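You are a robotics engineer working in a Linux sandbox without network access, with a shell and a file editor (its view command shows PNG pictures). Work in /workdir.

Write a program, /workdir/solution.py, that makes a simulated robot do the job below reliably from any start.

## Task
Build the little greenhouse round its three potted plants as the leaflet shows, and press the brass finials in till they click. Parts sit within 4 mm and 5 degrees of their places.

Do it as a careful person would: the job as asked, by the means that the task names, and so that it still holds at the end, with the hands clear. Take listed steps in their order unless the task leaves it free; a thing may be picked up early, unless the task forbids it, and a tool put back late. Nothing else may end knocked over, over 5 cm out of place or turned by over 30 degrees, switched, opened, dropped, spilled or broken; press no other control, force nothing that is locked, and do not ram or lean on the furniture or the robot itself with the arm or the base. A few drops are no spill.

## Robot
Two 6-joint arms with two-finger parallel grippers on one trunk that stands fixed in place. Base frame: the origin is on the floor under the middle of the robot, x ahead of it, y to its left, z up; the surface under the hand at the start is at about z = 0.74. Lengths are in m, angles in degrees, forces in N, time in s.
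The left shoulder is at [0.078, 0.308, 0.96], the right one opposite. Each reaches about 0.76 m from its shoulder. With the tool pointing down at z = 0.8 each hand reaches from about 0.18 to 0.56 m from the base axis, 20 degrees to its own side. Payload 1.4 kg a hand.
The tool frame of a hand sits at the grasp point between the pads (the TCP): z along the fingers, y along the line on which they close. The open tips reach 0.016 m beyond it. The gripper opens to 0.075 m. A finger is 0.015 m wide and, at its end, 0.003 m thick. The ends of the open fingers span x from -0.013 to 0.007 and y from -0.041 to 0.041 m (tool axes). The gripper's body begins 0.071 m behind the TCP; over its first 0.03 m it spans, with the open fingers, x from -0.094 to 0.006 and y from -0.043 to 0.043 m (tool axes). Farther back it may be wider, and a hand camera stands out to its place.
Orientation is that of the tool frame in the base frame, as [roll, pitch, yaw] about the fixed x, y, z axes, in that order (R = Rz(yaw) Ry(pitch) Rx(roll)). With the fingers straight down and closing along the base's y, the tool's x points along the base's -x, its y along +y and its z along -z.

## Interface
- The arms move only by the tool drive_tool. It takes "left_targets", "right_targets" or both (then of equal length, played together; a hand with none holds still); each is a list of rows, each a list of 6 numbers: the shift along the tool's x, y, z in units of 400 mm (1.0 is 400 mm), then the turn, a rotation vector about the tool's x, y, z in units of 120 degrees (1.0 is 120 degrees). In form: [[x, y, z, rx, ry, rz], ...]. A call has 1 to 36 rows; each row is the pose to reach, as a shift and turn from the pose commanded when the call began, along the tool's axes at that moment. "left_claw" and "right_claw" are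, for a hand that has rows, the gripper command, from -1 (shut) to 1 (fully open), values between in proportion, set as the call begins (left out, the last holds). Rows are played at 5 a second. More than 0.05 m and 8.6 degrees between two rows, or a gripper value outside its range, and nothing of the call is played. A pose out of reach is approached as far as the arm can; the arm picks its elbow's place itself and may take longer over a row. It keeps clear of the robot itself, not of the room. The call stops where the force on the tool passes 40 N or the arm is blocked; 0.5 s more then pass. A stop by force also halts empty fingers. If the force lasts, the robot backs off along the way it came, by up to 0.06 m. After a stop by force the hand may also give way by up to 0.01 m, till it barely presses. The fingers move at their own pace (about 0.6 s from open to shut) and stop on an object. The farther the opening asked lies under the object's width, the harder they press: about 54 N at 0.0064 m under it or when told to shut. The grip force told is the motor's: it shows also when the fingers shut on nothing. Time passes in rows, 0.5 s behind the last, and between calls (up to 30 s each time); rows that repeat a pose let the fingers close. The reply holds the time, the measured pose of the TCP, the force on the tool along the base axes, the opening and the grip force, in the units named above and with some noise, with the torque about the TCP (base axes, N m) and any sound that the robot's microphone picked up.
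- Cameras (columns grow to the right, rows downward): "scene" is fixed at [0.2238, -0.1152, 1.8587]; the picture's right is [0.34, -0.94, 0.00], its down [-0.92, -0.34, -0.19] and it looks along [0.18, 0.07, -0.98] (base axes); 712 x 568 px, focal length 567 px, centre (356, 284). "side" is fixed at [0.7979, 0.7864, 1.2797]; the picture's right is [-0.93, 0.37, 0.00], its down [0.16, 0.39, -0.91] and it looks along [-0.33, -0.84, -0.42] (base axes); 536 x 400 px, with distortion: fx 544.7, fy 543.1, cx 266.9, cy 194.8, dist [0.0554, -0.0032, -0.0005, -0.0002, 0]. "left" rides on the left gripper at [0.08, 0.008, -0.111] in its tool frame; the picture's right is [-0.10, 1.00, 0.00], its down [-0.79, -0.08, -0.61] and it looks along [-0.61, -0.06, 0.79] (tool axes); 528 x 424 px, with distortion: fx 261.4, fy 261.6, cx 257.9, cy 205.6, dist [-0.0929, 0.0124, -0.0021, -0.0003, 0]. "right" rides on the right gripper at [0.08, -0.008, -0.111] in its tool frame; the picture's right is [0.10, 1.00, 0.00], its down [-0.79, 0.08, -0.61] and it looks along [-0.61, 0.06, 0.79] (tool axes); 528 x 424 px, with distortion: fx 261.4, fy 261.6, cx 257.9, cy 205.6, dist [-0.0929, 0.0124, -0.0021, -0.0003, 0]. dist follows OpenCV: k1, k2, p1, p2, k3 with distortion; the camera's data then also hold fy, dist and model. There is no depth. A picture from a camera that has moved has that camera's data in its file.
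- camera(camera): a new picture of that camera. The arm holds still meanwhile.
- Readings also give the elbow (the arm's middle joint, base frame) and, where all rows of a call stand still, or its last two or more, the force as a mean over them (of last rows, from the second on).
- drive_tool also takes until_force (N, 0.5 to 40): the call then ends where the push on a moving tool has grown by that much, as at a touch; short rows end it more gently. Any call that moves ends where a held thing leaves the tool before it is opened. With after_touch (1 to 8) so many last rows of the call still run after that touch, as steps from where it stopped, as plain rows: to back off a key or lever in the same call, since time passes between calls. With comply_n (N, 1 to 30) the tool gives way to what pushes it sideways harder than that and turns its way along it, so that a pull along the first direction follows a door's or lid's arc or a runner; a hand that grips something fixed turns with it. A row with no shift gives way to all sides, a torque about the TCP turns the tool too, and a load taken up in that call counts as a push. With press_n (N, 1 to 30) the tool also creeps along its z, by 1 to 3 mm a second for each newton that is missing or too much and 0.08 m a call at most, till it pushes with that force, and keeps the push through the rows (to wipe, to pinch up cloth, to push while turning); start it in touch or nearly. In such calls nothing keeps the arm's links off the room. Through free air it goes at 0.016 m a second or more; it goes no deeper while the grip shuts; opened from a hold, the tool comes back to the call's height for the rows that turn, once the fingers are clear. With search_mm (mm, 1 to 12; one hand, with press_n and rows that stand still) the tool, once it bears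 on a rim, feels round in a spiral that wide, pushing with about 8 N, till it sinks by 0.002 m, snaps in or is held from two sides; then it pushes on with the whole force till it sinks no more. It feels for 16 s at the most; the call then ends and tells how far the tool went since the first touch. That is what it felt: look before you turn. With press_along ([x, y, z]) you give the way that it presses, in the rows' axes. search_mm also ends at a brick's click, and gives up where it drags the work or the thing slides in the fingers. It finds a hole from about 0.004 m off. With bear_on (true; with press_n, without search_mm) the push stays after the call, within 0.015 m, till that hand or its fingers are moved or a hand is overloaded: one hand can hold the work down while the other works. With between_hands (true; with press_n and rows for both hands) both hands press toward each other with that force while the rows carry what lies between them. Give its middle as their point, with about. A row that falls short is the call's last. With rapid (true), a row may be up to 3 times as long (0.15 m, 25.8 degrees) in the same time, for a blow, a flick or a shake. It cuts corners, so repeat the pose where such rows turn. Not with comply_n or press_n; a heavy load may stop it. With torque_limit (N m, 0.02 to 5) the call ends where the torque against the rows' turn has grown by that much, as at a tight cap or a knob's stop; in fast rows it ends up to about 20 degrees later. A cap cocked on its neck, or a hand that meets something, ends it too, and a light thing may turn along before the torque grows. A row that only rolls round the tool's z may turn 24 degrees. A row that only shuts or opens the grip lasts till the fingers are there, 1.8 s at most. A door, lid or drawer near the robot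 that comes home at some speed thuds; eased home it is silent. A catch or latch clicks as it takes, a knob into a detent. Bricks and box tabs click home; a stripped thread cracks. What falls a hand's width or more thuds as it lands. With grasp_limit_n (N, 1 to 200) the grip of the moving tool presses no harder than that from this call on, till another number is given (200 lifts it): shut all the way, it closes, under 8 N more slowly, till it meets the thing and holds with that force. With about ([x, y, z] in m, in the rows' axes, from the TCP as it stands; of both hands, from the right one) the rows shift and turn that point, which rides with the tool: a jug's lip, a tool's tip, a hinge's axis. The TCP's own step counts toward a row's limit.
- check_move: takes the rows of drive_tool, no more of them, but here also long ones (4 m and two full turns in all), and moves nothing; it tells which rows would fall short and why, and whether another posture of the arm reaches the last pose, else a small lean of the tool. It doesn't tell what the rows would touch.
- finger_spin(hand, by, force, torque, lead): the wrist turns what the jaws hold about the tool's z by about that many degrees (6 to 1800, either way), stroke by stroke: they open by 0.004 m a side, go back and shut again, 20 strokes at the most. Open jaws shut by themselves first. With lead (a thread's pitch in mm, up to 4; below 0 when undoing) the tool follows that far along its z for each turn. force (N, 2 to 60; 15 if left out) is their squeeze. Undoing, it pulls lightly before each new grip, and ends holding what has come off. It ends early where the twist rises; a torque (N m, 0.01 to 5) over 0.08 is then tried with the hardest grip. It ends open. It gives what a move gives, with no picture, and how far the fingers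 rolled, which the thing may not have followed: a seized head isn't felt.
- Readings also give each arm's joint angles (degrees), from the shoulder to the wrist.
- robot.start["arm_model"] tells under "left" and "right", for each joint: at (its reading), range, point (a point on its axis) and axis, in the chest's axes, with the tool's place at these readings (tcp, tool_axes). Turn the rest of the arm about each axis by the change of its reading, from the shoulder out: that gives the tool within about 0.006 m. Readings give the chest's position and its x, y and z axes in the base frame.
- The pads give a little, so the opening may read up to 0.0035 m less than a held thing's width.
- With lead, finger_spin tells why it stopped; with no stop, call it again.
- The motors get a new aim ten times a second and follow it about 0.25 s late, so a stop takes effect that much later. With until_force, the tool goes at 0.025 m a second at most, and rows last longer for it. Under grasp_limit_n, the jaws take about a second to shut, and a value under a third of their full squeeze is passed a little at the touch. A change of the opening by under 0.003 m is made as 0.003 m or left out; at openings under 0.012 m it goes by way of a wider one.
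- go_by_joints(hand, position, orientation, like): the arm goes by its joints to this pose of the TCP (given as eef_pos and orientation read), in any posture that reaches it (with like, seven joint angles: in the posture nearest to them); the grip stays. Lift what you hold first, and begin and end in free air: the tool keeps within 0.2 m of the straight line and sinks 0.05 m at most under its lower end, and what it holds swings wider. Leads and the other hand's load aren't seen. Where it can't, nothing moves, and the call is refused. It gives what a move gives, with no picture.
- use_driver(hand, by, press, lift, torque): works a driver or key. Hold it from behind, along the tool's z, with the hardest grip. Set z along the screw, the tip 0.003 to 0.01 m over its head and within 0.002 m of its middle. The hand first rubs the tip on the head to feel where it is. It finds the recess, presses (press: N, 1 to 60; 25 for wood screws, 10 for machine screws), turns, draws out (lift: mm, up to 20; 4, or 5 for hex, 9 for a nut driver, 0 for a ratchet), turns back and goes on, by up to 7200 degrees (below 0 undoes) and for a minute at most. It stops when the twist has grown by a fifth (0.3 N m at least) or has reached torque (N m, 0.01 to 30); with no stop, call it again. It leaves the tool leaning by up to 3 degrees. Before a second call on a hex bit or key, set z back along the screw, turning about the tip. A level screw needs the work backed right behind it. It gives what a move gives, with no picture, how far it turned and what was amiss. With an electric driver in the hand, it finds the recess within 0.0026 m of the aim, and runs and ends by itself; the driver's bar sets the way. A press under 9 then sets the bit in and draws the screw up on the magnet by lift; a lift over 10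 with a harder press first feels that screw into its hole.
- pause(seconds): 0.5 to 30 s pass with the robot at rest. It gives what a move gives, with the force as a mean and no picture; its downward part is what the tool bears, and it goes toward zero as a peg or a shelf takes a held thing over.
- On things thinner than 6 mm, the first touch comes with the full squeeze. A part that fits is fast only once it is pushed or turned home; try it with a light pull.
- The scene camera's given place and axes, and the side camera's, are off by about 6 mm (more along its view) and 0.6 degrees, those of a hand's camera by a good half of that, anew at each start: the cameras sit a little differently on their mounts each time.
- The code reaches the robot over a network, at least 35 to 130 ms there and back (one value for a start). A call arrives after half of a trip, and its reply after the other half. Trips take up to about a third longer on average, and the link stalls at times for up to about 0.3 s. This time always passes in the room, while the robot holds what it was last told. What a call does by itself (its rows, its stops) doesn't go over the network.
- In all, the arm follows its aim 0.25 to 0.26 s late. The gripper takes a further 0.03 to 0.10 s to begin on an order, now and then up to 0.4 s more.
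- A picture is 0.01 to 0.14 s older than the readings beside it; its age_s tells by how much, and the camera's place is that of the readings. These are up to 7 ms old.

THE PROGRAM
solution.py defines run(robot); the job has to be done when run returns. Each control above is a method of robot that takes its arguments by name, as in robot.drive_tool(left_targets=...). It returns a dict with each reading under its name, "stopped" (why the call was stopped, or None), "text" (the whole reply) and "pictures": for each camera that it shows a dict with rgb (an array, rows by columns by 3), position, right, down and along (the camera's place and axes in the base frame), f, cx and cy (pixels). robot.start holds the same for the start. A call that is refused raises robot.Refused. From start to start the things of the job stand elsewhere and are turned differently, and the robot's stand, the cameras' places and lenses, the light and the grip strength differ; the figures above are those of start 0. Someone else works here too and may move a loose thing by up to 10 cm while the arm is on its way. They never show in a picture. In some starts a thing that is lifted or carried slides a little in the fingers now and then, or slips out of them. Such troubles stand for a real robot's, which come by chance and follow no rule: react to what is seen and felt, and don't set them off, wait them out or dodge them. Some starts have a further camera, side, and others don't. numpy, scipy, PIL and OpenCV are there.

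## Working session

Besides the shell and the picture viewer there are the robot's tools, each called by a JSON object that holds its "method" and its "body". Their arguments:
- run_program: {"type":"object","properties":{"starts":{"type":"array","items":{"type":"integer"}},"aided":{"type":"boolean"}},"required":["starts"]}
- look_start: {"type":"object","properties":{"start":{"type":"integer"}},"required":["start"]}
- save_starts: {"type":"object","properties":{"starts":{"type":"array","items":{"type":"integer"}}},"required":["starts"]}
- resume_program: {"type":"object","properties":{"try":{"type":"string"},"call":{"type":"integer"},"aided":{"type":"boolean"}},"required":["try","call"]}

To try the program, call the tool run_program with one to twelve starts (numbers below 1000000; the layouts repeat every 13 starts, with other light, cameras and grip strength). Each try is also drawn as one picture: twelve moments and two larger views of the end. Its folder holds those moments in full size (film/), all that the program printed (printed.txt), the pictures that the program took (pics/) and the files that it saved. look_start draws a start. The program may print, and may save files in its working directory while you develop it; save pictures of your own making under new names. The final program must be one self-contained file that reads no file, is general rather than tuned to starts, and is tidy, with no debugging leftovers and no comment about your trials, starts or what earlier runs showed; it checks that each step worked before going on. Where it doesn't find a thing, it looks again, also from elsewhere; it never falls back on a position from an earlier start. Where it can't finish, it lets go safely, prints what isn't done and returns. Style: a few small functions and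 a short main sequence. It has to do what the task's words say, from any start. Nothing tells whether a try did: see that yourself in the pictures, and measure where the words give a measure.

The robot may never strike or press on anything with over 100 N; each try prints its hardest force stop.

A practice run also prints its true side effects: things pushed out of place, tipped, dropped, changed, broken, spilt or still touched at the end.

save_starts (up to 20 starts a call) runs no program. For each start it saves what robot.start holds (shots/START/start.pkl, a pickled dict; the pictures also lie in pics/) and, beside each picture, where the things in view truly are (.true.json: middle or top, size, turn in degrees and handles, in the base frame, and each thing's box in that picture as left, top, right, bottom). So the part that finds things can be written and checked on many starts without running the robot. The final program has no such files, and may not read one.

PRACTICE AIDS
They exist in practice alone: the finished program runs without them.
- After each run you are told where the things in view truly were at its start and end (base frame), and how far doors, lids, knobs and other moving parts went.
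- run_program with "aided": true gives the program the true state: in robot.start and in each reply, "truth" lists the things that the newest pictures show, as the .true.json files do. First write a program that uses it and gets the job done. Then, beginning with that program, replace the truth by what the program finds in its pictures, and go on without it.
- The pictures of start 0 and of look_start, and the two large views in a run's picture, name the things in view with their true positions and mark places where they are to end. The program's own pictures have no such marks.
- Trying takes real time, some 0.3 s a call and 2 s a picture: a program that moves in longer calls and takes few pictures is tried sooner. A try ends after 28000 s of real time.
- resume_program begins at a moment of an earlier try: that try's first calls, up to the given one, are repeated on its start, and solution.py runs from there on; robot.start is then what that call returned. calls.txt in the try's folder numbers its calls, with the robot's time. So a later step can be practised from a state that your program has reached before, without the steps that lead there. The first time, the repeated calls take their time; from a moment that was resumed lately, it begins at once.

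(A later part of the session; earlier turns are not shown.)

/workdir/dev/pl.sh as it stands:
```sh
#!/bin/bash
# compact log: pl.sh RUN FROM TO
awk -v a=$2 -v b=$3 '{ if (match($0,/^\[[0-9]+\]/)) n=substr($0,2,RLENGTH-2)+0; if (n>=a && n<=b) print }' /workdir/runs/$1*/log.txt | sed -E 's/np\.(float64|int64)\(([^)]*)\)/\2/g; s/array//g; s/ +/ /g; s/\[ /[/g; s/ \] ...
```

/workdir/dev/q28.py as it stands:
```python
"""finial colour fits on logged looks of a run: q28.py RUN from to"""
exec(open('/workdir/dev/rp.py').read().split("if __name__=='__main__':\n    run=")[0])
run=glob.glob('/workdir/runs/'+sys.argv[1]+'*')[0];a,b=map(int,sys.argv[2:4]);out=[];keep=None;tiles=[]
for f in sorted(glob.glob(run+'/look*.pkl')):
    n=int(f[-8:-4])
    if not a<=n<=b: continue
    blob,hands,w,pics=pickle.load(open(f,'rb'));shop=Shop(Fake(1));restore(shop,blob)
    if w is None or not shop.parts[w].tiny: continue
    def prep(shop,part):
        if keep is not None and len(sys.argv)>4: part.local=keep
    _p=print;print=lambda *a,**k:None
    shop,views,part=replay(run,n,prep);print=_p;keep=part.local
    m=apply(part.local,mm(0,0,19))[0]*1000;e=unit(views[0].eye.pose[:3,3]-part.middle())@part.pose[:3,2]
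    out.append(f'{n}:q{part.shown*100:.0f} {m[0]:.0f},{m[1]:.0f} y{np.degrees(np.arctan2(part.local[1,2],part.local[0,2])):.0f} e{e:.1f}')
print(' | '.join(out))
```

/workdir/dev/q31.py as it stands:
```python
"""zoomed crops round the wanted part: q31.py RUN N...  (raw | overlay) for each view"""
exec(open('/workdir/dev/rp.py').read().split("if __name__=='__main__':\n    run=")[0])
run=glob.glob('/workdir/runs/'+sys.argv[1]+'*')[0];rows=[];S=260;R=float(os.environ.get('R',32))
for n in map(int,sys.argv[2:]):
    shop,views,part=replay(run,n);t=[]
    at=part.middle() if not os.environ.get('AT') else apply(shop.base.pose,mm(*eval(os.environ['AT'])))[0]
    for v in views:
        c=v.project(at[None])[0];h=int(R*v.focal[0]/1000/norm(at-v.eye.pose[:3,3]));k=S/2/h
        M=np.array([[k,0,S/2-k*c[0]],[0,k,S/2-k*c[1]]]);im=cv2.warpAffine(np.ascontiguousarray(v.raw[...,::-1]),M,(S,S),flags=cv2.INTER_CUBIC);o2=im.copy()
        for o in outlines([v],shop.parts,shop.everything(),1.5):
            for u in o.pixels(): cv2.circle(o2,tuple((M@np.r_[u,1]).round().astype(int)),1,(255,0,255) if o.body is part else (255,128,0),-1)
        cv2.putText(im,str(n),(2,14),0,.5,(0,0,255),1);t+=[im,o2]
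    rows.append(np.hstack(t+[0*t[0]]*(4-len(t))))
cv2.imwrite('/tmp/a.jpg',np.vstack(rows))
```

```bash
cd /workdir; cat src/f_plan.py; cat dev/harness.py; ls; ls runs 2>/dev/null | tail -20
```

```text
# ---------------------------------------------------------------- choosing grips

PASSING, PARKING, SLIDING = 5.0, 3.0, 5.0


class Grips:
    """Tool poses in a part's frame, each with the width between the pads and a cost, and how much wider the fingers come."""

    def __init__(self, poses, widths, costs, spread=0.018):
        self.poses, self.widths, self.costs, self.spread = poses, widths, costs, spread

    def __getitem__(self, which):
        which = np.atleast_1d(which)
        return Grips(self.poses[which], self.widths[which], self.costs[which], self.spread)

    def __len__(self):
        return len(self.poses)

    def times(self, count):
        return self[np.tile(np.arange(len(self)), count)]

    def turned(self, turns):
        more = self.times(len(turns))
        more.poses = (turns[:, None] @ self.poses).reshape(-1, 4, 4)
        return more

    def opening(self):
        return np.minimum(self.widths + self.spread, OPEN)


def grips_of(kind):
    """Every pinch of a kind from all round its closing axis, where the fingers keep off the part."""
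    poses, widths, costs = [], [], []
    for (point, axis, width, bite, cost), s in itertools.product(kind.pinches, BOTH):
        ahead = -X if axis[2] else -Z
        R = np.c_[np.cross(s * axis, ahead), s * axis, ahead] @ turn(Y, np.arange(-180, 180, 7.5))
        poses += list(pose(mm(*point), R) @ pose(mm(0, 0, bite - 16)))
        widths, costs = widths + [width / 1000] * len(R), costs + [cost] * len(R)
    grips = Grips(np.array(poses), np.array(widths), np.array(costs), kind.spread)
    balls = hand_balls(grips.poses, grips.widths + 0.008)
    deep = (np.arange(balls.shape[1]) >= 2 * len(FINGER_BALLS))
    part = [Body("part", kind.shape)]
    return grips[(clearance(balls[:, ~deep], part) > 0.002) & (clearance(balls[:, deep], part) > 0.008)]


def best_few(costs, count):
    order = np.argsort(costs)[:count]
    return order[np.isfinite(costs[order])]


def ease(arm, T, opening, bodies):
    """A cost for each tool pose that grows near the ends of the joints' ranges and near the bodies; infinite beyond."""
    q, costs = arm.ik(T), np.full(len(T), np.inf)
    left = arm.room(q)
    ok = np.flatnonzero(left > 3)
    if len(ok):
        balls, own = arm.balls(q[ok], np.broadcast_to(opening, len(T))[ok])
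        bulk = 1000 * clearance(balls[:, 2 * len(FINGER_BALLS):], bodies, 0.02)
        gap = np.minimum(1000 * np.minimum(clearance(balls[:, :2 * len(FINGER_BALLS)], bodies, 0.01), own), bulk)
        tight = (np.maximum(8 - gap, 0) / 4) ** 2 + 1.5 * np.maximum(2 - gap, 0) + (np.maximum(20 - bulk, 0) / 8) ** 2
        cramped = (np.maximum(10 - left[ok], 0) / 5) ** 2 + (np.maximum(np.degrees(np.abs(q[ok, 4])) - 45, 0) / 16) ** 2
        cramped += (np.maximum(-42 - np.degrees(q[ok, 2]), 0) / 12) ** 2
        skyward = 4 * np.maximum(T[ok, 2, :3] @ arm.eye.local[:3, 2] + 0.3, 0)
        costs[ok] = np.where(gap > -2, tight + cramped + skyward + arm.qualms(T[ok]), np.inf)
    return costs


def ease_along(arm, T, shifts, opening, bodies, costs):
    """The worst ease on a passage, for the poses whose cost so far is finite."""
    costs, opening = costs.copy(), np.broadcast_to(opening, len(T))
    for shift in shifts:
        ok = np.isfinite(costs)
        costs[ok] = np.maximum(costs[ok], ease(arm, pose(np.broadcast_to(shift, (len(T), 3))[ok]) @ T[ok], opening[ok], bodies))
    return costs


def ease_to_leave(arm, T, opening, bodies, costs, up=Z):
    """The best way for open fingers to come and go: backward, upward or between. Gives costs and ways."""
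    ways = [unit(k * up - (1 - k) * T[:, :3, 2] + 1e-6) for k in (0.5, 1, 0)]
    tries = np.array([ease_along(arm, T, [way * STANDOFF * k for k in (1, 0.3, 0.65)], opening, bodies, costs) + 0.05 * i
                      for i, way in enumerate(ways)])
    return tries.min(0), np.array(ways)[tries.argmin(0), np.arange(len(T))]


class Plan:
    """How a part gets to its place: straight from a grip, by way of the other hand, or by way of a new spot on the mat."""

    def __init__(self, shop, part, place, depth):
        self.shop, self.part, self.kind, self.place, self.depth = shop, part, part.kind, place, depth
        self.goals = place @ self.kind.turns
        self.bodies, self.grips, self.memo = shop.standing(but=part), grips_of(part.kind), {}

    def remembered(self, key, work):
        if key not in self.memo:
            self.memo[key] = work()
        return self.memo[key]

    def placing(self, arm, grips):
        """Cost of setting the part from each grip, with the best (turn of the goal, height of release) for it."""
        choices = list(itertools.product(self.goals, self.kind.drops))
        T = np.concatenate([pose(drop * Z) @ self.shop.base.pose @ goal @ grips.poses for goal, drop in choices])
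        drops, opening = np.repeat([drop for _, drop in choices], len(grips)), np.tile(grips.widths, len(choices))
        rises = [(share * (self.depth + 0.015 - drops))[:, None] * Z for share in (1, 0.5, 0.15)]
        costs = ease(arm, T, opening + 0.011, self.bodies)
        costs = ease_along(arm, T, rises, opening, self.bodies, costs)
        costs = ease_to_leave(arm, T, opening + 0.011, self.bodies + [Body("goal", self.kind.shape, self.shop.base, self.place)], costs)[0]
        ok = np.isfinite(costs)
        q = arm.ik(pose((self.depth - drops[ok])[:, None] * Z) @ T[ok])
        stretch = np.maximum(-28 - np.degrees(q[:, 2]), 0) / 13
        costs[ok] += 4 * np.abs(jacobian(arm.hand, q)[:, 2, 3:]).sum(1) + stretch ** 2 + 80 * drops[ok] + (1 + T[ok, 2, 2]) / 2
        costs = costs.reshape(len(choices), -1)
        seen = apply(inv(grips.poses @ arm.eye.local), self.kind.feet)
        unseen = np.any(np.abs(seen[..., :2]) > seen[..., 2:] * (0.9, 0.62), -1).mean(1)
        return costs.min(0) + grips.costs + unseen, [choices[i] for i in costs.argmin(0)]

    def picking(self, arm, grips, where):
        """Cost of taking each grip on the part where it lies, and the way to come in."""
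        T = pose(0.003 * Z) @ where @ grips.poses
        small = self.name == "finial"  # the fingers may straddle it off-centre
        opening = grips.opening() - 0.008 * small
        bodies = self.bodies + [Body("part", self.kind.shape, None, where)] * (where.ndim == 2 and not small)
        costs = np.where(np.abs(T[:, 2, 1]) > 0.1, 3 if where.ndim == 2 and np.abs(where[2, :3]).max() < 0.995 else np.inf, 0.0)
        costs = ease_along(arm, T, [0 * Z, 0.03 * Z], opening, bodies, costs)
        return ease_to_leave(arm, T, opening, bodies, costs)

    def worth(self, arm, passes):
        """The grips from which an arm does best, with that many passes allowed, and their costs."""
        def work():
            if passes:
                grips = self.grips[self.shop.random.permutation(len(self.grips))[:90]]
                costs = self.passing(arm, grips, passes)[0] + grips.costs
            else:
                grips, costs = self.grips, self.placing(arm, self.grips)[0]
            best = best_few(costs + self.shop.random.uniform(0, 1.5, len(costs)) * (costs > costs.min()), 36)
            return grips[best], costs[best]
        return self.remembered((arm.hand, passes), work)

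    def meetings(self, arm, count):
        """Random poses of a hand in the room in front of the robot, with its joints far from their ends."""
        random = self.shop.random
        R = rot(unit(random.normal(size=(6 * count, 3))) * random.uniform(0, np.pi, (6 * count, 1))) @ turn(Y, 130)
        T = pose(random.uniform((0.25, -0.15, 0.93), (0.5, 0.2, 1.12), (6 * count, 3)), R)
        return T[arm.room(arm.ik(T)) > 15]

    def passing(self, arm, grips, passes):
        """Cost of going on from each grip by passing the part to the other hand, and that hand's grip."""
        other = self.shop.other(arm)
        takes, values = self.worth(other, passes - 1)
        takes, values = takes.turned(self.kind.turns), np.tile(values, len(self.kind.turns))
        meetings = self.remembered(arm.hand, lambda: self.meetings(arm, 200))
        costs, chosen = np.full(len(grips), np.inf), [None] * len(grips)
        for i in range(len(grips) if len(takes) else 0):
            relative = inv(grips.poses[i]) @ takes.poses
            gaps = clearance(hand_balls(relative, takes.opening()), hand_bodies(grips.widths[i] + 0.014), 0.035)
            totals = np.where(gaps > 0.016, values + PASSING + 100 * (0.035 - gaps), np.inf)
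            for k in best_few(totals, 6):
                if np.sum(other.room(other.ik(meetings @ relative[k])) > 10) > 2:
                    costs[i], chosen[i] = totals[k], takes[k]
                    break
        return costs, chosen

    def free_spots(self, attitude, most):
        """Random poses of the part on the mat, in this attitude, that keep well away from all else."""
        random, count, shape = self.shop.random, 2500, self.kind.shape
        middle = np.c_[random.uniform((-0.19, -0.37), (0.1, 0.33), (count, 2)), np.full(count, ((shape.middle - shape.corners) @ attitude[2]).max())]
        spots = pose(middle, turn(Z, random.uniform(0, 360, count)) @ attitude) @ pose(-shape.middle)
        spots = self.shop.mat.pose @ spots[(margin(apply(spots, self.kind.balls[:, :3])).min(1) > 0) & (margin(middle) > 0.035)]
        return spots[clearance(carried(pose(0.02 * Z) @ spots, self.kind.balls * (1, 1, 1, 0) + (0, 0, 0, 0.018)), self.bodies) > 0][:most]

    def refuge(self, arm):
        """Where to lay the held part when it can't be built in: at rest if the grip allows, else as low as it goes."""
        leans = [turn(Y, lean) @ self.kind.rests[0] @ T[:3, :3] for lean in range(0, 91, 15) for T in self.kind.turns[::max(1, len(self.kind.turns) // 4)]]
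        for spots in (self.free_spots(attitude, 300) for attitude in leans):
            costs = ease(arm, pose(0.003 * Z) @ spots @ inv(self.part.local), self.part.width + 0.011, self.bodies)
            if np.isfinite(costs).any():
                return spots[(costs - 25 * clearance(carried(spots, self.kind.balls), [self.shop.base], 0.08)).argmin()]
        raise Trouble(f"there is no room to lay the {self.name} down")

    def spots(self):
        """Free spots on the mat from which the part can go straight to its place, and their costs."""
        spots = self.free_spots(self.kind.rests[0], 80)
        costs = np.full(len(spots), np.inf)
        for arm in self.shop.arms:
            grips, values = self.worth(arm, 0)
            grips, values = grips.turned(self.kind.turns), np.tile(values, len(self.kind.turns))
            if len(grips) and len(spots):
                picks = self.picking(arm, grips.times(len(spots)), np.repeat(spots, len(grips), 0))[0]
                costs = np.minimum(costs, (picks.reshape(len(spots), -1) + values).min(1))
        best = best_few(costs, 16)
        return spots[best], costs[best]

    def parking(self, arm, grips):
        """Cost of going on from each grip by setting the part down elsewhere, and where."""
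        spots, values = self.remembered("spots", self.spots) if self.name in LOOSE else ([], [])
        if not len(spots):
            return np.full(len(grips), np.inf), [None] * len(grips)
        spots, values = (spots[:, None] @ self.kind.turns).reshape(-1, 4, 4), np.repeat(values, len(self.kind.turns))
        costs = self.picking(arm, grips.times(len(spots)), np.repeat(spots, len(grips), 0))[0].reshape(len(spots), -1) + values[:, None]
        return costs.min(0) + PARKING, spots[costs.argmin(0)]

    @property
    def name(self):
        return self.part.name

    def least(self):
        return min(self.worth(arm, 0)[1].min(initial=np.inf) for arm in self.shop.arms)

    def onward(self, arm, grips):
        """For each grip the cheapest way on, as (cost, what to do, how). Dearer ways are worked out only if needed."""
        ways = (("place", 0, lambda: self.placing(arm, grips)), ("park", PARKING, lambda: self.parking(arm, grips)),
                ("pass", PASSING, lambda: self.passing(arm, grips, 1)), ("pass", 2 * PASSING, lambda: self.passing(arm, grips, 2)))
        best = [(np.inf, None, None)] * len(grips)
        for what, least, work in ways:
            if min(b[0] for b in best) > least + self.least() + 1 or not least:
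                costs, hows = work()
                best = [(c, what, how) if c < b[0] else b for c, how, b in zip(costs + (what != "place") * grips.costs / 2, hows, best)]
        return best

    def pickings(self):
        """All grips on the part as it lies, and for each arm their costs and ways in."""
        grips = self.grips.turned(self.kind.turns)
        return grips, [(arm, *self.picking(arm, grips, self.part.pose)) for arm in self.shop.arms]

    def easiest_grip(self):
        """Like first_grip, for a part that is only to be laid down elsewhere."""
        grips, options = self.pickings()
        found = [(costs[i] + grips.costs[i], arm, grips[i], ways[i]) for arm, costs, ways in options for i in best_few(costs + grips.costs, 1)]
        cost, *first = min(found, key=lambda f: f[0], default=(np.inf,))
        return cost, self.part, *first

    def first_grip(self):
        """The cost of this plan, the part, and the arm, the grip and the way in with which to take the part up."""
        (grips, options), found = self.pickings(), []
        for arm, costs, ways in options:
            totals = costs + np.tile(self.placing(arm, self.grips)[0], len(self.kind.turns))
            found += [(totals[i], arm, grips[i], ways[i]) for i in best_few(totals, 1)]
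        for arm, costs, ways in options:
            some = best_few(costs + grips.costs + self.shop.random.uniform(0, 1.5, len(costs)), 40)
            if len(some) and min([f[0] for f in found], default=np.inf) > self.least() + PARKING + costs.min():
                found += [(costs[i] + on[0], arm, grips[i], ways[i]) for i, on in zip(some, self.onward(arm, grips[some]))]
        cost, *first = min(found, key=lambda f: f[0], default=(np.inf,))
        return cost, self.part, *first
# ---- development harness
import pickle, time, os, traceback, json
np.set_printoptions(precision=1, suppress=True, linewidth=200)
CFG = json.load(open('/workdir/dev/cfg.json'))
class Rec:
    def __init__(s, robot): s.r, s.n, s.start, s.t, s.log, s.Refused = robot, 0, robot.start, 0, [], robot.Refused
    def __getattr__(s, name):
        def f(**k):
            r = getattr(s.r, name)(**k); s.n += 1; s.t = r.get('time', s.t)
            if name == 'camera': s.last = r
            else: s.log.append((s.n, name, k, {a: b for a, b in r.items() if a != 'pictures'}))
            if r.get('stopped') or r.get('heard'): say('REPLY', name, r.get('stopped'), r.get('heard'))
            return r
        return f
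LOG = open('log.txt', 'w') if __name__ not in ('__main__', 'x') else None
def say(*a):
    import re
    s = re.sub(r'np\.(float64|int64)\(([^)]*)\)', r'\2', ' '.join([f'[{REC.n}]'] + [str(x) for x in a])).replace('array', '')
    if LOG: print(s, file=LOG, flush=True)
    if not s.split('] ', 1)[1].startswith(('  ', 'clinch', 'inspect', 'slide', 'move_', 'take', 'set_', 'hand_', 'DONE', '===', 'peer', 'REPLY drive_tool None snap')): _print(s[:150], flush=True)
_print = print
def print(*a, **k):
    if REC and not k:
        say(*a); e = __import__('sys').exc_info()[1]
        if e is not None and not isinstance(e, (Trouble, GivingUp)): say('BUG', traceback.format_exc()[-600:]); _print(traceback.format_exc()[-600:])
    else: _print(*a, **k)
def snapshot(shop):
    par = lambda p: 'mat' if p.parent is shop.mat else 'base' if p.parent is shop.base else [a.body for a in shop.arms].index(p.parent)
    return pickle.dumps(dict(room=shop.room.local, n=REC.n if REC else 0, mat=shop.mat.local, base=(shop.base.local, shop.base.doubt), strains=[a.strain for a in shop.arms], over=shop.overhead.local, mirages=shop.mirages, random=shop.random,
        parts=[(p.name, par(p), {k: v for k, v in vars(p).items() if k not in ('parent', 'shape', 'kind')}) for p in shop.parts],
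        arms=[(a.errors.mean, a.errors.cov, a.eye.local, a.lag, a.reading, a.aim, a.opening) for a in shop.arms]))
def restore(shop, blob):
    d = pickle.loads(blob); shop.mat.put(None, d['mat']); shop.room.put(None, d.get('room', d['mat'])); shop.overhead = Body('scene', None, None, d['over']); shop.mirages = d['mirages']; shop.random = d['random']; shop.parts = []
    for a, (m, c, e, lag, a.reading, a.aim, a.opening) in zip(shop.arms, d['arms']):
        a.errors.mean[:] = m; a.errors.cov = c; a.eye.put(a.body, e); a.lag = lag; a.held = None; a.update()
    for n, par, v in d['parts']:
        if v['home'] is not None: par = 'base'
        p = Part(n, getattr(shop, par) if par in ('mat', 'base') else shop.arms[par].body, np.eye(4), None); vars(p).update(v); shop.parts.append(p)
        if par not in ('mat', 'base'): shop.arms[par].held = p
    if 'base' in d:
        shop.base.put(shop.mat, *d['base'])
        for a, a.strain in zip(shop.arms, d['strains']): a.update()
    return d['n']
def overlay(view, bodies, scene, s=2):
    im = cv2.resize(np.clip(view.raw[..., ::-1], 0, 255).astype(np.uint8), None, fx=s, fy=s, interpolation=cv2.INTER_CUBIC)
    for o in outlines([view], bodies, scene, 4):
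        for u in o.pixels(): cv2.circle(im, tuple(((u + .5) * s * 16 - 8).astype(int)), 4 * s, (255, 0, 255), -1, cv2.LINE_AA, 4)
    return im
U = np.array([1000] * 3 + [57.3] * 3)
def based(T0, T1): return np.r_[T1[:3, 3] - T0[:3, 3], rotvec(T1 @ inv(T0))] * U
REC = None
def instrument():
    look0, view0 = Shop.look, Shop.view
    def view(self, arm):
        v = view0(self, arm); v.pic = REC.last['pictures'][arm.hand]; v.raw = v.pic['rgb']; self.views.append(v); return v
    def look(self, arms, wanted=None):
        self.views = []; blob = snapshot(self); A = [a.body.pose for a in arms]; P = wanted.local if wanted else None; B = self.base.local
        ok = look0(self, arms, wanted); sc = self.everything()
        say('  look', *[f'{a.hand[0]}{"LOST" * v.lost} {based(T, a.body.pose)}' for a, T, v in zip(arms, A, self.views)], f'{wanted.name} {wanted.shown:.2f} {twist_of(inv(P) @ wanted.local) * U} sd {np.sqrt(np.diag(wanted.doubt)) * U}' if wanted else '', *(['BASE', twist_of(self.base.local)[[0, 1, 5]] * U[[0, 1, 5]]] if norm(based(B, self.base.local)) > 0.5 else []))
        if CFG.get('pics', 1):
            pickle.dump((blob, [a.hand for a in arms], self.parts.index(wanted) if wanted else None, [{**v.pic, 'rgb': cv2.imencode('.png', v.raw)[1]} for v in self.views]), open(f'look{REC.n:04d}.pkl', 'wb'))
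            cv2.imwrite(f'look{REC.n:04d}.jpg', np.hstack([overlay(v, [self.mat, self.base] + self.parts, sc)[:600] for v in self.views]))
        return ok
    Shop.look, Shop.view = look, view
    def wrap(name, note):
        f0 = globals()[name]
        def f(*a, **k):
            if note and note(*a): say(name, note(*a))
            return f0(*a, **k)
        globals()[name] = f
    tilt = lambda T: np.degrees(np.arccos(np.clip(-T[2, 2], -1, 1))).round()
    wrap('take', lambda shop, part, arm, grip, way: (part.name, arm.hand, 'at', part.local[:3, 3] * 1000, 'tilt', tilt(part.pose @ grip.poses[0]), 'w', grip.widths[0] * 1000, grip.poses[0, :3, 3] * 1000))
    wrap('set_in_place', lambda shop, arm, depth, goal, drop: (arm.hand, 'opening', round(arm.opening * 1000, 1), 'tilt', tilt(goal @ inv(arm.held.local)), 'drop', drop))
    wrap('hand_over', lambda shop, arm, plan, grip: arm.hand); wrap('set_down', lambda shop, arm, spot: (arm.hand, spot[:3, 3] * 1000))
    wrap('peer', lambda shop, spot: (missing(shop), spot[:2] * 1000) if missing(shop) else None)
    wrap('inspect', lambda shop, p: ('  ', apply(p.local, p.shape.middle)[0] * 1000)); wrap('review', lambda shop, p: p.name)
    wrap('clinch', lambda shop, finial: (finial.local[:3, 3] * 1000,))
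    wrap('move_mat', lambda shop, goal: (based(shop.mat.pose, goal),)); wrap('slide', lambda shop, goal: ('mat at', based(shop.room.pose, shop.mat.pose)[[0, 1, 5]], 'handle left', (apply(goal, HANDLE) - apply(shop.mat.pose, HANDLE))[0] * 1000))
    pick0 = pick
    def pick1(shop, cost, *a): say('  pick cost %.1f' % cost); return pick0(shop, cost, *a)
    grip0 = Arm.grip
    def grip1(arm, opening, force=200):
        T = arm.body.pose; ok = grip0(arm, opening, force)
        if opening == 0: say('  grip', force, 'op %.1f' % (arm.opening * 1000), based(T, arm.body.pose), 'q', np.degrees(arm.q).round())
        return ok
    globals()['pick'] = pick1; Arm.grip = grip1
    line0 = Arm.line
    def line(arm, T, pace=0.01, free=True, torques=0.0):
        B = arm.body.pose; ok = line0(arm, T, pace, free, torques)
        if np.any(torques): say('  stroke', arm.hand[0], based(B, arm.body.pose), 'left', based(arm.body.pose, T)[:3], 'F', arm.force)
        return ok
    Arm.line = line
    refind0 = refind
    def refind1(body, *a):
        B = body.local; refind0(body, *a)
        if body.local is not B: say('  refind', body.name, based(B, body.local))
    globals()['refind'] = refind1
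    search0, blur0, stock0 = search, Shop.blur, take_stock
    def search1(shop, view, least):
        blob = snapshot(shop); names = missing(shop); F = search0(shop, view, least)
        if names:
            say('  search', view.eye.name, names, [(p.name, round(float(m), 2), (p.local[:3, 3] * 1000).round().tolist()) for m, p in F])
            pic = list(REC.last['pictures'].values())[0]; pickle.dump((blob, view.eye.name, {**pic, 'rgb': cv2.imencode('.png', pic['rgb'])[1]}), open(f'search{REC.n:04d}.pkl', 'wb'))
        return F
    def blur(shop, *a):
        t = time.process_time(); b = blur0(shop, *a); say('  blur', (np.sort(b)[[0, len(b) // 2, -1]] * 1000).round(2).tolist(), '%.1fs' % (time.process_time() - t)); return b
    def stock(shop, name=None):
        stock0(shop, name); say('  stock', ' '.join('%s %.2f' % (p.name[:2], p.plain) for p in shop.parts if p.home is None and p.name in LOOSE))
    globals().update(search=search1, take_stock=stock); Shop.blur = blur
    sink0, settle0 = sink, Arm.settle
    def sink1(arm, T, feet, *a, **k):
        n = REC.n; ok = sink0(arm, T, feet, *a, **k); say('  sink', ok, REC.n - n, (arm.misses(T, feet)[[0, -1][:len(feet)]] * 1000).round(1).tolist(), 'F', arm.force); return ok
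    def settle1(arm, T, feet, *a):
        n = REC.n; ok = settle0(arm, T, feet, *a); say('  settle', ok, REC.n - n, (arm.misses(T, feet).mean(0) * 1000), based(arm.body.pose, T)[3:], 'n %.1f' % worst(arm.amiss(T, feet, a[0])[0]), 'bend %.0f' % (np.degrees(arm.q[2]) + 76)); return ok
    dip0, push0 = Arm.dip, Arm.push
    def dip(arm, d):
        T = arm.body.pose; ok = dip0(arm, d); say('  dip %.1f' % (d * 1000), based(T, arm.body.pose)[:3], 'F', arm.force); return ok
    def push(arm, f, *a):
        T = arm.body.pose; ok = push0(arm, f, *a); say('  push', f, based(T, arm.body.pose), 'F', arm.force, 'op %.1f' % (arm.opening * 1000)); return ok
    Arm.dip, Arm.push = dip, push; globals().update(settle0=settle0, dip0=dip0)
    globals()['sink'] = sink1; Arm.settle = settle1
run0, survey0, do0 = run, survey, Step.do
def survey(shop):
    shop.views = []; globals()['SHOP'] = shop
    if REC.start['time'] > 0:
        import glob
        ds = [(f, pickle.load(open(f, 'rb'))) for f in sorted(glob.glob('/workdir/runs/*/step*.pkl'), reverse=True)]
        f, d = min(ds, key=lambda x: round(sum(norm(r[4] - a.reading) for r, a in zip(x[1]['arms'], shop.arms)), 2))
        print('resume', f); REC.n = restore(shop, pickle.dumps(d)); CFG['first'] = int(f.split('step')[-1][:2])
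    else:
        survey0(shop)
        for a in shop.arms: say('  ', a.hand, 'offsets', np.degrees(a.errors.offset(a.reading)), 'stand', a.errors.mean[:6] * U, 'lag', np.degrees(a.lag).ravel())
    if CFG.get('extra'): globals().update(shop=shop); exec(open(CFG['extra']).read(), globals()); raise GivingUp('extra')
def do(step):
    i = next(i for i, s in enumerate(STEPS) if s[1] is step.place); shop = step.shop
    open(f'step{i:02d}_{REC.n}.pkl', 'wb').write(snapshot(shop)); say(f'=== {i} {step.name} t={REC.t:.0f} real={time.time() - T00:.0f}')
    if i >= CFG.get('until', 99): raise GivingUp('until')
    do0(step)
    for p in [p for p in shop.parts if p.home is not None and norm(p.home[:3, 3] - step.place[:3, 3]) < 1e-4]: say('DONE', step.name, based(p.home, p.local))
open0 = open_steps
def open_steps(shop): return [s for s in open0(shop) if not any(STEPS[i] is s for i in CFG.get('skip', ()))]
Step.do = do
def run(robot):
    global REC, T00
    REC = Rec(robot); instrument(); T00 = time.time()
    try: run0(REC)
    except Exception: traceback.print_exc(file=__import__('sys').stdout)
    finally: say('END', f't={REC.t:.0f} real={time.time() - T00:.0f}', 'mat', based(SHOP.room.pose, SHOP.mat.pose)[[0, 1, 5]]); pickle.dump(REC.log, open('log.pkl', 'wb'))
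dev
log.txt
pics
runs
shots
solution.py
src
src_023
src_028
src_030
src_031
src_032
src_036
src_037
src_038
src_039
src_040
src_041
start0
v
037_start16
037_start20
037_start25
037_start35
038_start21
038_start23
038_start38
038_start41
039_start52
039_start53
039_start56
039_start57
040_start54
040_start58
040_start63
040_start69
041_start59
041_start60
041_start62
041_start64
```

```bash
cd /workdir; grep -n "finial\|inspect\|===" runs/041_start62/log.txt | sed -E 's/ +/ /g; s/ sd \[.*//' | cut -c1-170 | awk -F'[][]' '$2<1215' | tail -70
```

```text
96:[178] take ('finial', 'left', 'at', ([-134.3, 390.4, 5.9]), 'tilt', 52.0, 'w', 12.0, ([-7.3, 0. , 9.5]))
97:[181] look l [ 2.4 -1.7 -0.1 -0.3 -0.3 0.1] finial 0.57 [-0. 0.2 -3.2 0. 0. 0. ]
98:[183] look l [ 2.5 -1.5 -0. -0. -0.1 -0.2] finial 0.45 [-0. -1.4 -6.7 0. 0. 0. ]
99:[185] look l [ 0.3 -0.6 -0. -0. -0. -0. ] finial 0.39 [-0. -0.1 -1.6 0. 0. 0. ]
100:[187] look l [ 0.7 -0.5 -0.2 -0.1 -0. -0. ] finial 0.14 [0. 0. 0. 0. 0. 0.]
105:[196] look l [-1.2 -3.8 -0.6 0.2 -0. -0.9] finial 0.04 [0. 0. 0. 0. 0. 0.]
109:[204] take ('finial', 'left', 'at', ([-259.5, 364.9, -3.1]), 'tilt', 0.0, 'w', 12.0, ([-12., 0., 19.]))
110:[207] look l [ 2.6 -1.7 0.8 -0.2 -0.5 -0. ] finial 0.36 [ 0. 1.1 0.5 4. 0. -0. ]
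111:[209] look l [ 0.2 -1.1 0.3 -0.1 -0. -0. ] finial 0.42 [ 0. -0.6 0. -2. 0. 0. ]
112:[211] look l [ 0.7 -1. 0.4 -0.1 -0.1 -0.1] finial 0.49 [ 0. -0.5 -0.1 0. 0. 0. ]
117:[217] look l [-2. 2.8 0.3 0.4 0.3 -0. ] finial 0.75 [ 0.5 3.5 0.4 -1. -0.4 -0. ]
167:[302] === 4 post t=486 real=422
194:[353] === 5 post t=564 real=494
218:[405] === 6 post t=643 real=564
243:[447] === 7 wide t=714 real=629
277:[506] === 8 wide t=806 real=722
308:[576] === 9 narrow t=909 real=833
346:[658] === 10 narrow t=1024 real=959
392:[748] === 11 eaves t=1156 real=1127
415:[790] === 12 gable t=1226 real=1190
438:[833] === 13 gable t=1301 real=1260
468:[906] === 14 ridge t=1413 real=1366
490:[945] === 15 finial t=1478 real=1419
493:[950] take ('finial', 'right', 'at', ([-183.7, 130.4, 5.9]), 'tilt', 0.0, 'w', 12.0, ([-12., 0., 19.]))
494:[953] look r [ 1. -0.5 -1.5 -0.2 -0.3 -0.3] finial 0.44 [ 0. 4. 50.7 -176. -0. 0. ]
497:[956] take ('finial', 'left', 'at', ([-185.8, 39.5, 5.9]), 'tilt', 8.0, 'w', 12.0, ([-11.9, 0. , 17.4]))
498:[959] look l [-2.1 0.6 0.7 0.2 0.1 -0.2] finial 0.39 [ 0. 5.7 3.3 2. 0. -0. ]
501:[962] take ('finial', 'right', 'at', ([-179.9, 42.3, 5.9]), 'tilt', 0.0, 'w', 12.0, ([-12., 0., 19.]))
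502:[967] look r [ 1.8 -1.5 -1.8 -0.3 -0.1 -0.4] finial 0.51 [ 0. -0. -0. 0. 0. 0.]
503:[969] look r [ 0.4 -0.1 -0.1 -0. -0.1 -0.1] finial 0.53 [-0. -0.2 -0.6 -2. -0. 0. ]
504:[971] look r [ 0.4 -0.2 -0.4 -0. -0. -0. ] finial 0.56 [ 0. 0.1 0.1 2. 0. -0. ]
509:[977] look r [ 0.1 1. 1. 0.2 -0.1 -0.2] finial 0.84 [-0.6 -0.2 0.6 -0.5 1.2 -0. ]
513:[985] take ('finial', 'right', 'at', ([ 38.8, -276.9, 5.9]), 'tilt', 37.0, 'w', 12.0, ([-9.5, 0. , 26.3]))
514:[988] look r [ 0.9 -0.1 0.7 0.1 -0.2 -0.1] finial 0.58 [-0. 1.3 -1.8 0. 0. 0. ]
515:[990] look r [-0.1 -0. 0. 0.1 0.1 -0.1] finial 0.63 [ 0. -0.1 -1. 0. 0. 0. ]
516:[992] look r [-0.3 0.2 -0.4 -0. 0.1 -0. ] finial 0.74 [ 0. -0. -0. 0. 0. 0.]
522:[1000] A setback: the finial has slipped out.
523:[1000] peer (['finial'], ([ 12.4, -256.9]))
525:[1004] search eye ['finial'] [('finial', 0.36, [21.0, -250.0, 6.0])]
526:[1004] inspect (' ', ([ 14.3, -265.6, 5.9]))
527:[1007] look r [ 0.9 1. 0.7 0.2 -0.2 -0. ] finial 0.48 [ 0. 0.8 0.6 2. 0. -0. ]
530:[1010] take ('finial', 'right', 'at', ([ 21.6, -251. , 5.9]), 'tilt', 37.0, 'w', 12.0, ([-9.5, 0. , 26.3]))
531:[1013] look r [ 0.5 -0. 0.3 0.1 -0.1 -0.1] finial 0.58 [-0. -0.6 -1.5 0. 0. 0. ]
532:[1015] look r [-0.3 -0.4 -0. -0. 0.1 -0.1] finial 0.64 [ 0. -0. -0. 0. 0. 0.]
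533:[1017] look r [ 0.2 -0.1 -0.1 0. -0. -0. ] finial 0.70 [ 0. -0. -0. 0. 0. 0.]
539:[1029] look r [ 0.7 0.5 1.4 -0.1 -0.1 -0.2] l [-0.1 -2.7 5. -0.1 -1. -0.3] finial 0.59 [-0.5 -0.2 0.6 -0.2 1. -0. ]
541:[1037] look r [ 0.1 0.1 0.1 -0.1 -0. -0. ] l [-0.1 -0.4 0.3 0. -0.1 -0. ] finial 0.57 [-0.1 -0.1 0.1 -0.2 0.3 -0. ]
545:[1041] look r [-0. 0.3 0.5 0. 0. -0. ] l [-0. -0.2 0. 0. -0. 0. ] finial 0.66 [-0. -0. -0. -0.1 0.2 0. ]
546:[1045] look r [ 0.9 0.1 0.6 -0. -0.4 0. ] l [-0.1 -0.1 0. 0.1 0. 0. ] finial 0.58 [ 0.1 0.1 0.2 -0. 0. -0. ]
558:[1064] DONE finial [ 0.9 0.7 0.4 -0.1 -0.1 60. ]
559:[1064] === 16 finial t=1738 real=1634
594:[1109] take ('finial', 'left', 'at', ([-133.3, 137.2, 5.9]), 'tilt', 37.0, 'w', 12.0, ([-9.5, 0. , 26.3]))
595:[1112] look l [-1.6 -2.2 -0.5 0.1 0. -0.6] finial 0.50 [ 0. 0.5 -0.7 0. 0. 0. ]
596:[1114] look l [-0.3 -1.1 0.2 0. -0.1 -0.2] finial 0.59 [ 0. 0. -0. 0. 0. 0.]
597:[1116] look l [-0.1 -1.1 0.1 -0. -0.1 -0.2] finial 0.68 [ 0. 0.1 -1.3 0. 0. 0. ]
603:[1127] look l [ 4.5 0.8 4.7 -0. -1.6 0.3] r [-0.4 1.2 0.2 -0.1 -0.2 -0. ] finial 0.33 [0. 0. 0. 0. 0. 0.]
604:[1129] look l [ 0.2 -0.5 -0.1 0.1 0. -0. ] r [-0.1 0.1 0.1 -0. -0. -0.1] finial 0.32 [0. 0. 0. 0. 0. 0.]
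605:[1129] A setback: the finial does not show in the hand.
608:[1135] look l [ 0.3 -0.3 0.6 0. -0.2 -0. ] r [-0.5 0.5 0.2 -0.1 -0.1 -0. ] finial 0.47 [-0.5 -0.7 1. 0.4 -0.2 0. ]
610:[1143] look l [ 1.6 -0.1 1.2 0.1 -0.6 -0. ] r [-0.3 0.3 0.1 -0. -0. 0. ] finial 0.50 [ 0.5 -0.1 -0.3 -0.2 -2.1 0. ]
612:[1150] look l [ 0.7 0.3 0.7 0.1 -0.1 0.1] r [-0.2 0.2 0. -0. -0. 0. ] finial 0.49 [ 0.2 -0.1 0.1 -0.2 -0.4 0. ]
618:[1159] look l [ 1.1 -0.2 0.9 0. -0.3 -0. ] r [-0.4 0.3 -0.2 -0. -0. -0. ] finial 0.27 [-8.5 0. -1.3 0. 18. 0. ]
620:[1161] A setback: the finial does not go in.
623:[1167] look l [ 2.8 1.8 2.8 0.1 -0.9 0.3] r [-1.4 1.3 0.2 -0.1 -0.2 0.1] finial 0.51 [ 5.9 -0.6 1.9 0.9 -10.4 -0. ]
626:[1171] look l [ 1.5 -0.3 2.2 0.1 -0.7 -0. ] r [-0.3 0.2 0.1 -0. -0.1 -0. ] finial 0.47 [ 0.3 -0.2 0.4 0.3 -1.9 -0. ]
628:[1176] look l [ 0.9 -0.2 0.8 0.1 -0.3 -0. ] r [-0.1 0. 0.1 -0. -0. -0. ] finial 0.44 [ 4. -0.2 1.1 0. -13. 0.3]
630:[1186] look l [ 2.1 -0.8 1.4 0. -0.7 -0.1] r [-0.4 0.3 0.1 -0. -0. 0. ] finial 0.41 [-0. -0. -0. -0. 0.3 0. ]
632:[1196] look l [ 0.8 -0.1 0.5 0.1 -0.3 -0. ] r [-0.2 0.1 0.1 -0. -0.1 0. ] finial 0.44 [-0.9 -0.1 -0.6 -0.1 2.6 -0. ]
637:[1201] look l [ 0.2 -1.5 1.3 -0.1 -0.3 -0.2] r [-0.1 0.1 0.1 -0. -0. 0. ] finial 0.47 [ 1. -0.4 -4.3 0.3 -0.8 0. ]
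638:[1205] look l [ 1.6 0.4 1.7 0. -0.6 0.1] r [-0. -0.1 -0.1 -0. -0. -0. ] finial 0.52 [-0.3 -0.4 0.2 0.1 -0.1 0. ]
```

```bash
cd /workdir; timeout 500 python dev/q28.py 041_start62 0 1125 | tr '|' '\n' | head -60
```

```text
41:q47 -118,400 y29 e0.0 
 59:q41 -256,384 y79 e0.1 
 181:q57 -121,398 y29 e-0.9 
 183:q45 -126,394 y29 e-1.0 
 185:q39 -127,393 y29 e-1.0 
 187:q14 -127,393 y29 e-1.0 
 207:q36 -256,384 y75 e-0.4 
 209:q42 -256,384 y77 e-0.4 
 211:q49 -255,384 y77 e-0.5 
 953:q44 -152,137 y179 e0.4 
 959:q39 -165,31 y-37 e-0.5 
 967:q51 -165,31 y-37 e0.4 
 969:q53 -165,32 y-35 e0.5 
 971:q56 -165,31 y-37 e0.5 
 988:q58 36,-294 y-104 e0.8 
 990:q63 36,-293 y-104 e0.9 
 992:q74 36,-293 y-104 e0.9 
 1007:q48 13,-268 y-116 e0.1 
 1013:q58 13,-266 y-116 e0.8 
 1015:q64 13,-266 y-116 e0.9 
 1017:q70 13,-266 y-116 e0.9 
 1112:q50 -152,137 y179 e0.8 
 1114:q59 -152,137 y179 e0.9 
 1116:q68 -150,137 y179 e0.9
```

```bash
cd /workdir; sh dev/pl.sh 041_start62 20 225 | grep -v "settle\|sink\|dip\|push\|blur" | cut -c1-150 | sed -n '1,12p;58,90p'; sh dev/pl.sh 041_start62 940 960| cut -c1-150
```

```text
[21] look l [-0.1 0 0.7] 
[30] look r [-9.1 -2.4 -6.6] 
[33] look r [2.9 -1.4 -1.4] 
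[36] look r [-0.2 -0.2 0.1] 
[38] left offsets [-1. 0.2 1.8 1.5 1.1 -0.9] stand [6.5 4. -1.5 0 0 -0.3] lag [0.5 1.3 1.1 1.1 1.1 0.8 0.5 1.3 1.4 1.4 0.8 0.9]
[38] right offsets [-0.8 -0.1 0.8 0.8 1. 1.] stand [-4. 4.6 -0.4 0 0 -0.2] lag [0.5 1.8 1.1 1. 0.9 0.9 0.6 1.3 1.4 1.2 1. 1.]
[38] === 0 red t=72 real=53
[38] inspect (' ', ([-118.5, 399.1, 5.9]))
[41] look l [9.4 1. 9.1] finial 0.47 [0 -2.3 -0.8 -8. 0 0]
[44] search scene camera ['red', 'finial'] [('red', 0.24, [-211.0, 186.0, -0.0]), ('finial', 0.26, [-263.0, 364.0, -3.0])]
[44] peer (['red', 'finial'], ([-258.2, 380.9]))
[47] look l [-5.3 0.3 2.1] 
[149] set_in_place ('right', 'opening', 40.3, 'tilt', 38.0, 'drop', 0.0)
[155] look r [-0.1 -1.2 0.3] l [2.9 9. -3.6] yellow 0.77 [-0.3 0.9 0.6 1.3 0.5 -0.1]
[160] look r [-1.7 -1. -1.2] l [0.5 0.4 -0.1] yellow 0.61 [-0.1 0 0 0 0 -0.1]
[163] look r [0.3 0.1 0.2] l [0.1 0 -0.1] yellow 0.60 [0 0 0 0 0 -0.2]
[167] look r [0.3 0.1 0.4] l [0.1 0 -0.1] yellow 0.70 [0 -0.2 -0.1 -0.3 -0.1 -0.1]
[171] look r [0.3 0.2 1.4] l [0.1 0 -0.2] yellow 0.76 [-0.5 -0.4 0.5 0.4 -0.1 0]
[171] DONE yellow [-0.6 -0.1 0.5 0.3 -0.3 0]
[171] === 3 post t=288 real=240
[177] stock ea 0.89 ri 0.97 ro 0.99 ro 0.99 fi 0.40 fi 0.34
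[177] move_mat (([-96.1, -0.7, 0 , 0 , 0 , 9.9]),)
[178] stock ea 0.89 ri 0.97 ro 0.99 ro 0.99 fi 0.40 fi 0.33
[178] pick cost 5.1
[178] take ('finial', 'left', 'at', ([-134.3, 390.4, 5.9]), 'tilt', 52.0, 'w', 12.0, ([-7.3, 0 , 9.5]))
[181] look l [2.4 -1.7 -0.1] finial 0.57 [0 0.2 -3.2 0 0 0]
[183] look l [2.5 -1.5 0] finial 0.45 [0 -1.4 -6.7 0 0 0]
[185] look l [0.3 -0.6 0] finial 0.39 [0 -0.1 -1.6 0 0 0]
[187] look l [0.7 -0.5 -0.2] finial 0.14 [0 0 0 0 0 0]
[192] grip 200 op 9.2 [0.4 -0.2 0.2 0 -0.1 -0.1] q [12. 28. 58. -45. 21. -16.]
[193] set_down ('left', ([369.9, 168.5, 754.9]))
[196] look l [-1.2 -3.8 -0.6] finial 0.04 [0 0 0 0 0 0]
[204] stock ea 0.89 ri 0.97 ro 0.99 ro 0.99 fi 0.32 fi 0.33
[204] pick cost 0.6
[204] take ('finial', 'left', 'at', ([-259.5, 364.9, -3.1]), 'tilt', 0.0, 'w', 12.0, ([-12., 0., 19.]))
[207] look l [2.6 -1.7 0.8] finial 0.36 [0 1.1 0.5 4. 0 0]
[209] look l [0.2 -1.1 0.3] finial 0.42 [0 -0.6 0 -2. 0 0]
[211] look l [0.7 -1. 0.4] finial 0.49 [0 -0.5 -0.1 0 0 0]
[213] grip 200 op 11.5 [-0.3 -0.2 -0.6 -0.1 0.1 0.1] q [34. 25. 40 26. 0 -44.]
[214] set_down ('left', ([369. , 78.3, 754.9]))
[217] look l [-2. 2.8 0.3] finial 0.75 [0.5 3.5 0.4 -1. -0.4 0]
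[941] look r [0.1 0.2 0.1] l [0 -0.2 -0.1] ridge 0.74 [0 -0.3 0.2 -0.2 -0.2 0.1]
[945] look r [0.3 0.4 0.9] l [-0.1 -0.2 0.1] ridge 0.91 [0.1 0.2 -0.1 0 0 0.1]
[945] DONE ridge [0.5 0.3 0.2 0.1 0 0.5]
[945] === 15 finial t=1478 real=1419
[950] stock ro 0.97 ro 0.99 fi 0.18 fi 0.30
[950] pick cost 7.4
[950] take ('finial', 'right', 'at', ([-183.7, 130.4, 5.9]), 'tilt', 0.0, 'w', 12.0, ([-12., 0., 19.]))
[953] look r [1. -0.5 -1.5] finial 0.44 [0 4. 50.7 -176. 0 0]
[956] stock ro 0.97 ro 0.99 fi 0.40 fi 0.30
[956] pick cost 8.1
[956] take ('finial', 'left', 'at', ([-185.8, 39.5, 5.9]), 'tilt', 8.0, 'w', 12.0, ([-11.9, 0 , 17.4]))
[959] look l [-2.1 0.6 0.7] finial 0.39 [0 5.7 3.3 2. 0 0]
```

```bash
cd /workdir; R=40 python dev/q31.py 041_start62 41 59 953 959 967 >/dev/null; python -c "
import cv2,numpy as np
a=cv2.imread('/tmp/a.jpg');r=[a[i*260:(i+1)*260,:520] for i in range(5)];r.append(0*r[0])
cv2.imwrite('/tmp/a.jpg',np.vstack([np.hstack(r[i:i+2]) for i in (0,2,4)]))"
```

```text
(no output)
```

View /tmp/a.jpg

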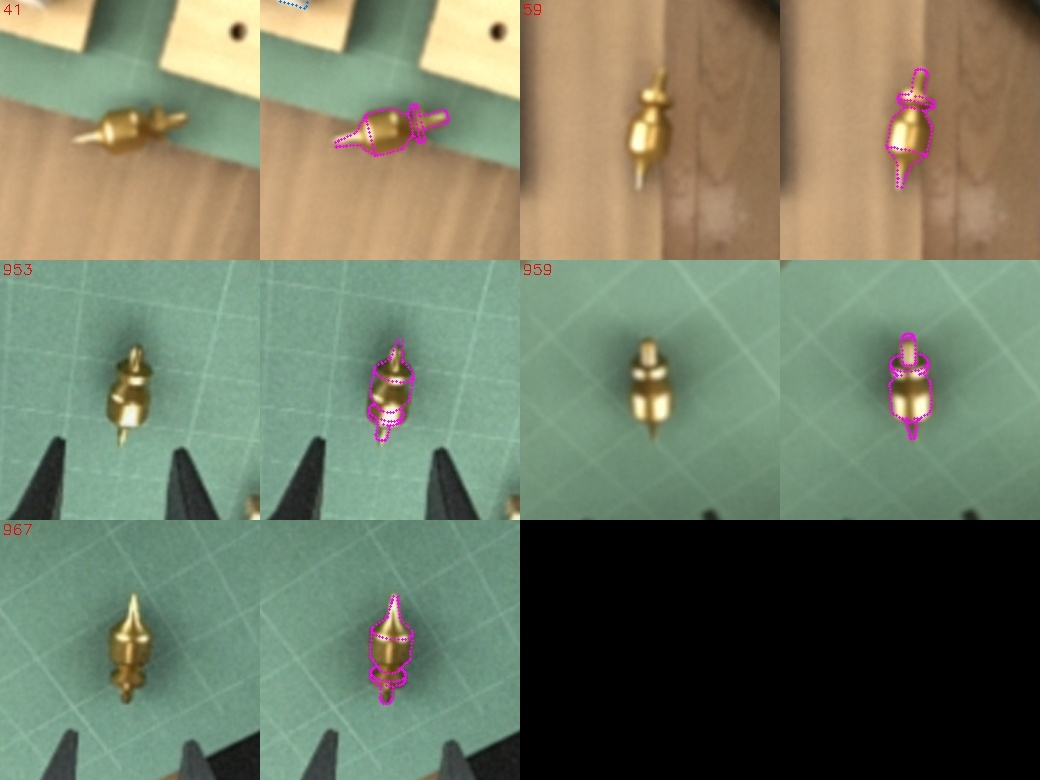

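```bash
cd /workdir; cat dev/rp.py; cat dev/q23.py; sed -n 1,328p src/b_vis.py | grep -n "^def \|^class \|    def "; ls runs | wc -l; ls runs | head -30 | tr '\n' ' '; du -sh runs; df -h /workdir | tail -1
```

```text
"""replay looks: rp.py RUNDIR N..."""
exec(open('/workdir/dev/off.py').read()); exec(open('/workdir/dev/harness.py').read())
def replay(run,n,prep=None):
    blob,hands,w,pics=pickle.load(open(f'{run}/look{n:04d}.pkl','rb'))
    shop=Shop(Fake(1));restore(shop,blob);views=[]
    def view(arm):
        p=dict(pics[hands.index(arm.hand)]);p['rgb']=cv2.imdecode(p['rgb'],1);v=View(p,arm.eye);v.raw=p['rgb'];views.append(v);return v
    shop.view=view;part=shop.parts[w] if w is not None else None
    if prep: prep(shop,part)
    P=part.local if part else None;t=time.time()
    shop.look([shop.arms[HANDS.index(h)] for h in hands],part);t=time.time()-t
    if part: print(n,part.name,f'{part.shown:.2f}',[(round(support(L),2),int(sum(o.worth.sum() for o in L))) for L in [outlines([v],[part],shop.everything(),2.4) for v in views]],twist_of(inv(P)@part.local)*U,f'{t:.1f}s')
    return shop,views,part
if __name__=='__main__':
    run=glob.glob('/workdir/runs/'+sys.argv[1]+'*')[0];ims=[]
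    for n in map(int,sys.argv[2:]):
        shop,views,part=replay(run,n)
        ims.append(np.hstack([overlay(v,[shop.mat,shop.base]+shop.parts,shop.everything())[:600] for v in views]))
    w=max(i.shape[1] for i in ims);cv2.imwrite('/tmp/a.jpg',np.vstack([np.pad(i,((0,0),(0,w-i.shape[1]),(0,0))) for i in ims[:2]]))
exec(open('/workdir/dev/q22.py').read().split("if __name__=='__main__' and")[0])
R={}
for r,n,m,g in D:
    shop,v,part=setup(g);part.inspected=False
    q,local,_=by_colour(shop,part,v,0.015);mid=apply(local,part.shape.middle)[0]*1000
    R.setdefault(r,[]).append(f'{q*100:.0f}'+(f'({n}:{mid[0]:.0f},{mid[1]:.0f},{mid[2]:.0f})' if q<.4 or '038_start23' in r else ''))
for r in R: print(r,*R[r])
12:def tones(rgb):
21:class Shape:
24:    def __init__(self, solids):
43:    def cast(self, origin, rays):
54:    def distance(self, points):
60:def slab(outline, lo, hi, material, axis=2):
66:def rectangle(x0, x1, y0, y1):
70:def block(x, y, wx, wy, z0, z1, material):
74:def circle(x, y, radius, n=16):
79:def turned(profile, material, outline=circle(0, 0, 1)):
85:class Body:
88:    def __init__(self, name, shape=None, parent=None, local=None):
92:    def put(self, parent, local, doubt=None):
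96:    def pose(self):
99:    def hangs_on(self, other):
103:def doubt(millimetres, degrees):
107:def cast(bodies, origin, rays):
126:def sample(image, uv):
131:class View:
134:    def __init__(self, picture, eye):
143:    def project(self, points):
154:    def rays(self, uv):
159:    def inside(self, uv, border=4):
163:class Outline:
166:    def __init__(self, view, body, scene, spacing=4.0):
190:    def visible(self, points, uv, normal, scene):
211:    def thinned(self, every):
217:    def pixels(self):
220:    def likeness(self, uv):
229:    def measure(self, reach):
244:    def misses(self):
247:    def motion(self, free):
262:def support(lines):
270:def outlines(views, bodies, scene, spacing=4.0):
275:def rough_fit(body, lines, unsure=None):
294:def fine_fit(free, lines, reaches=(4.0, 3.0, 2.0)):
316:def refind(body, riders, views, scene, unsure):
98
002_start10 003_start1 004_start4 004_start9 005_start9 006_start1 007_start1 008_start1 009_start0 009_start1 009_start10 009_start11 009_start2 009_start3 009_start4 009_start5 009_start6 009_start7 009_start8 009_start9 010_start1 011_start1 012_start1 013_start1 014_start1 015_start1 016_start1 017_start1 018_start1 019_start1 15G	runs
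/dev/vda        252G   17G   65G  20% /
```

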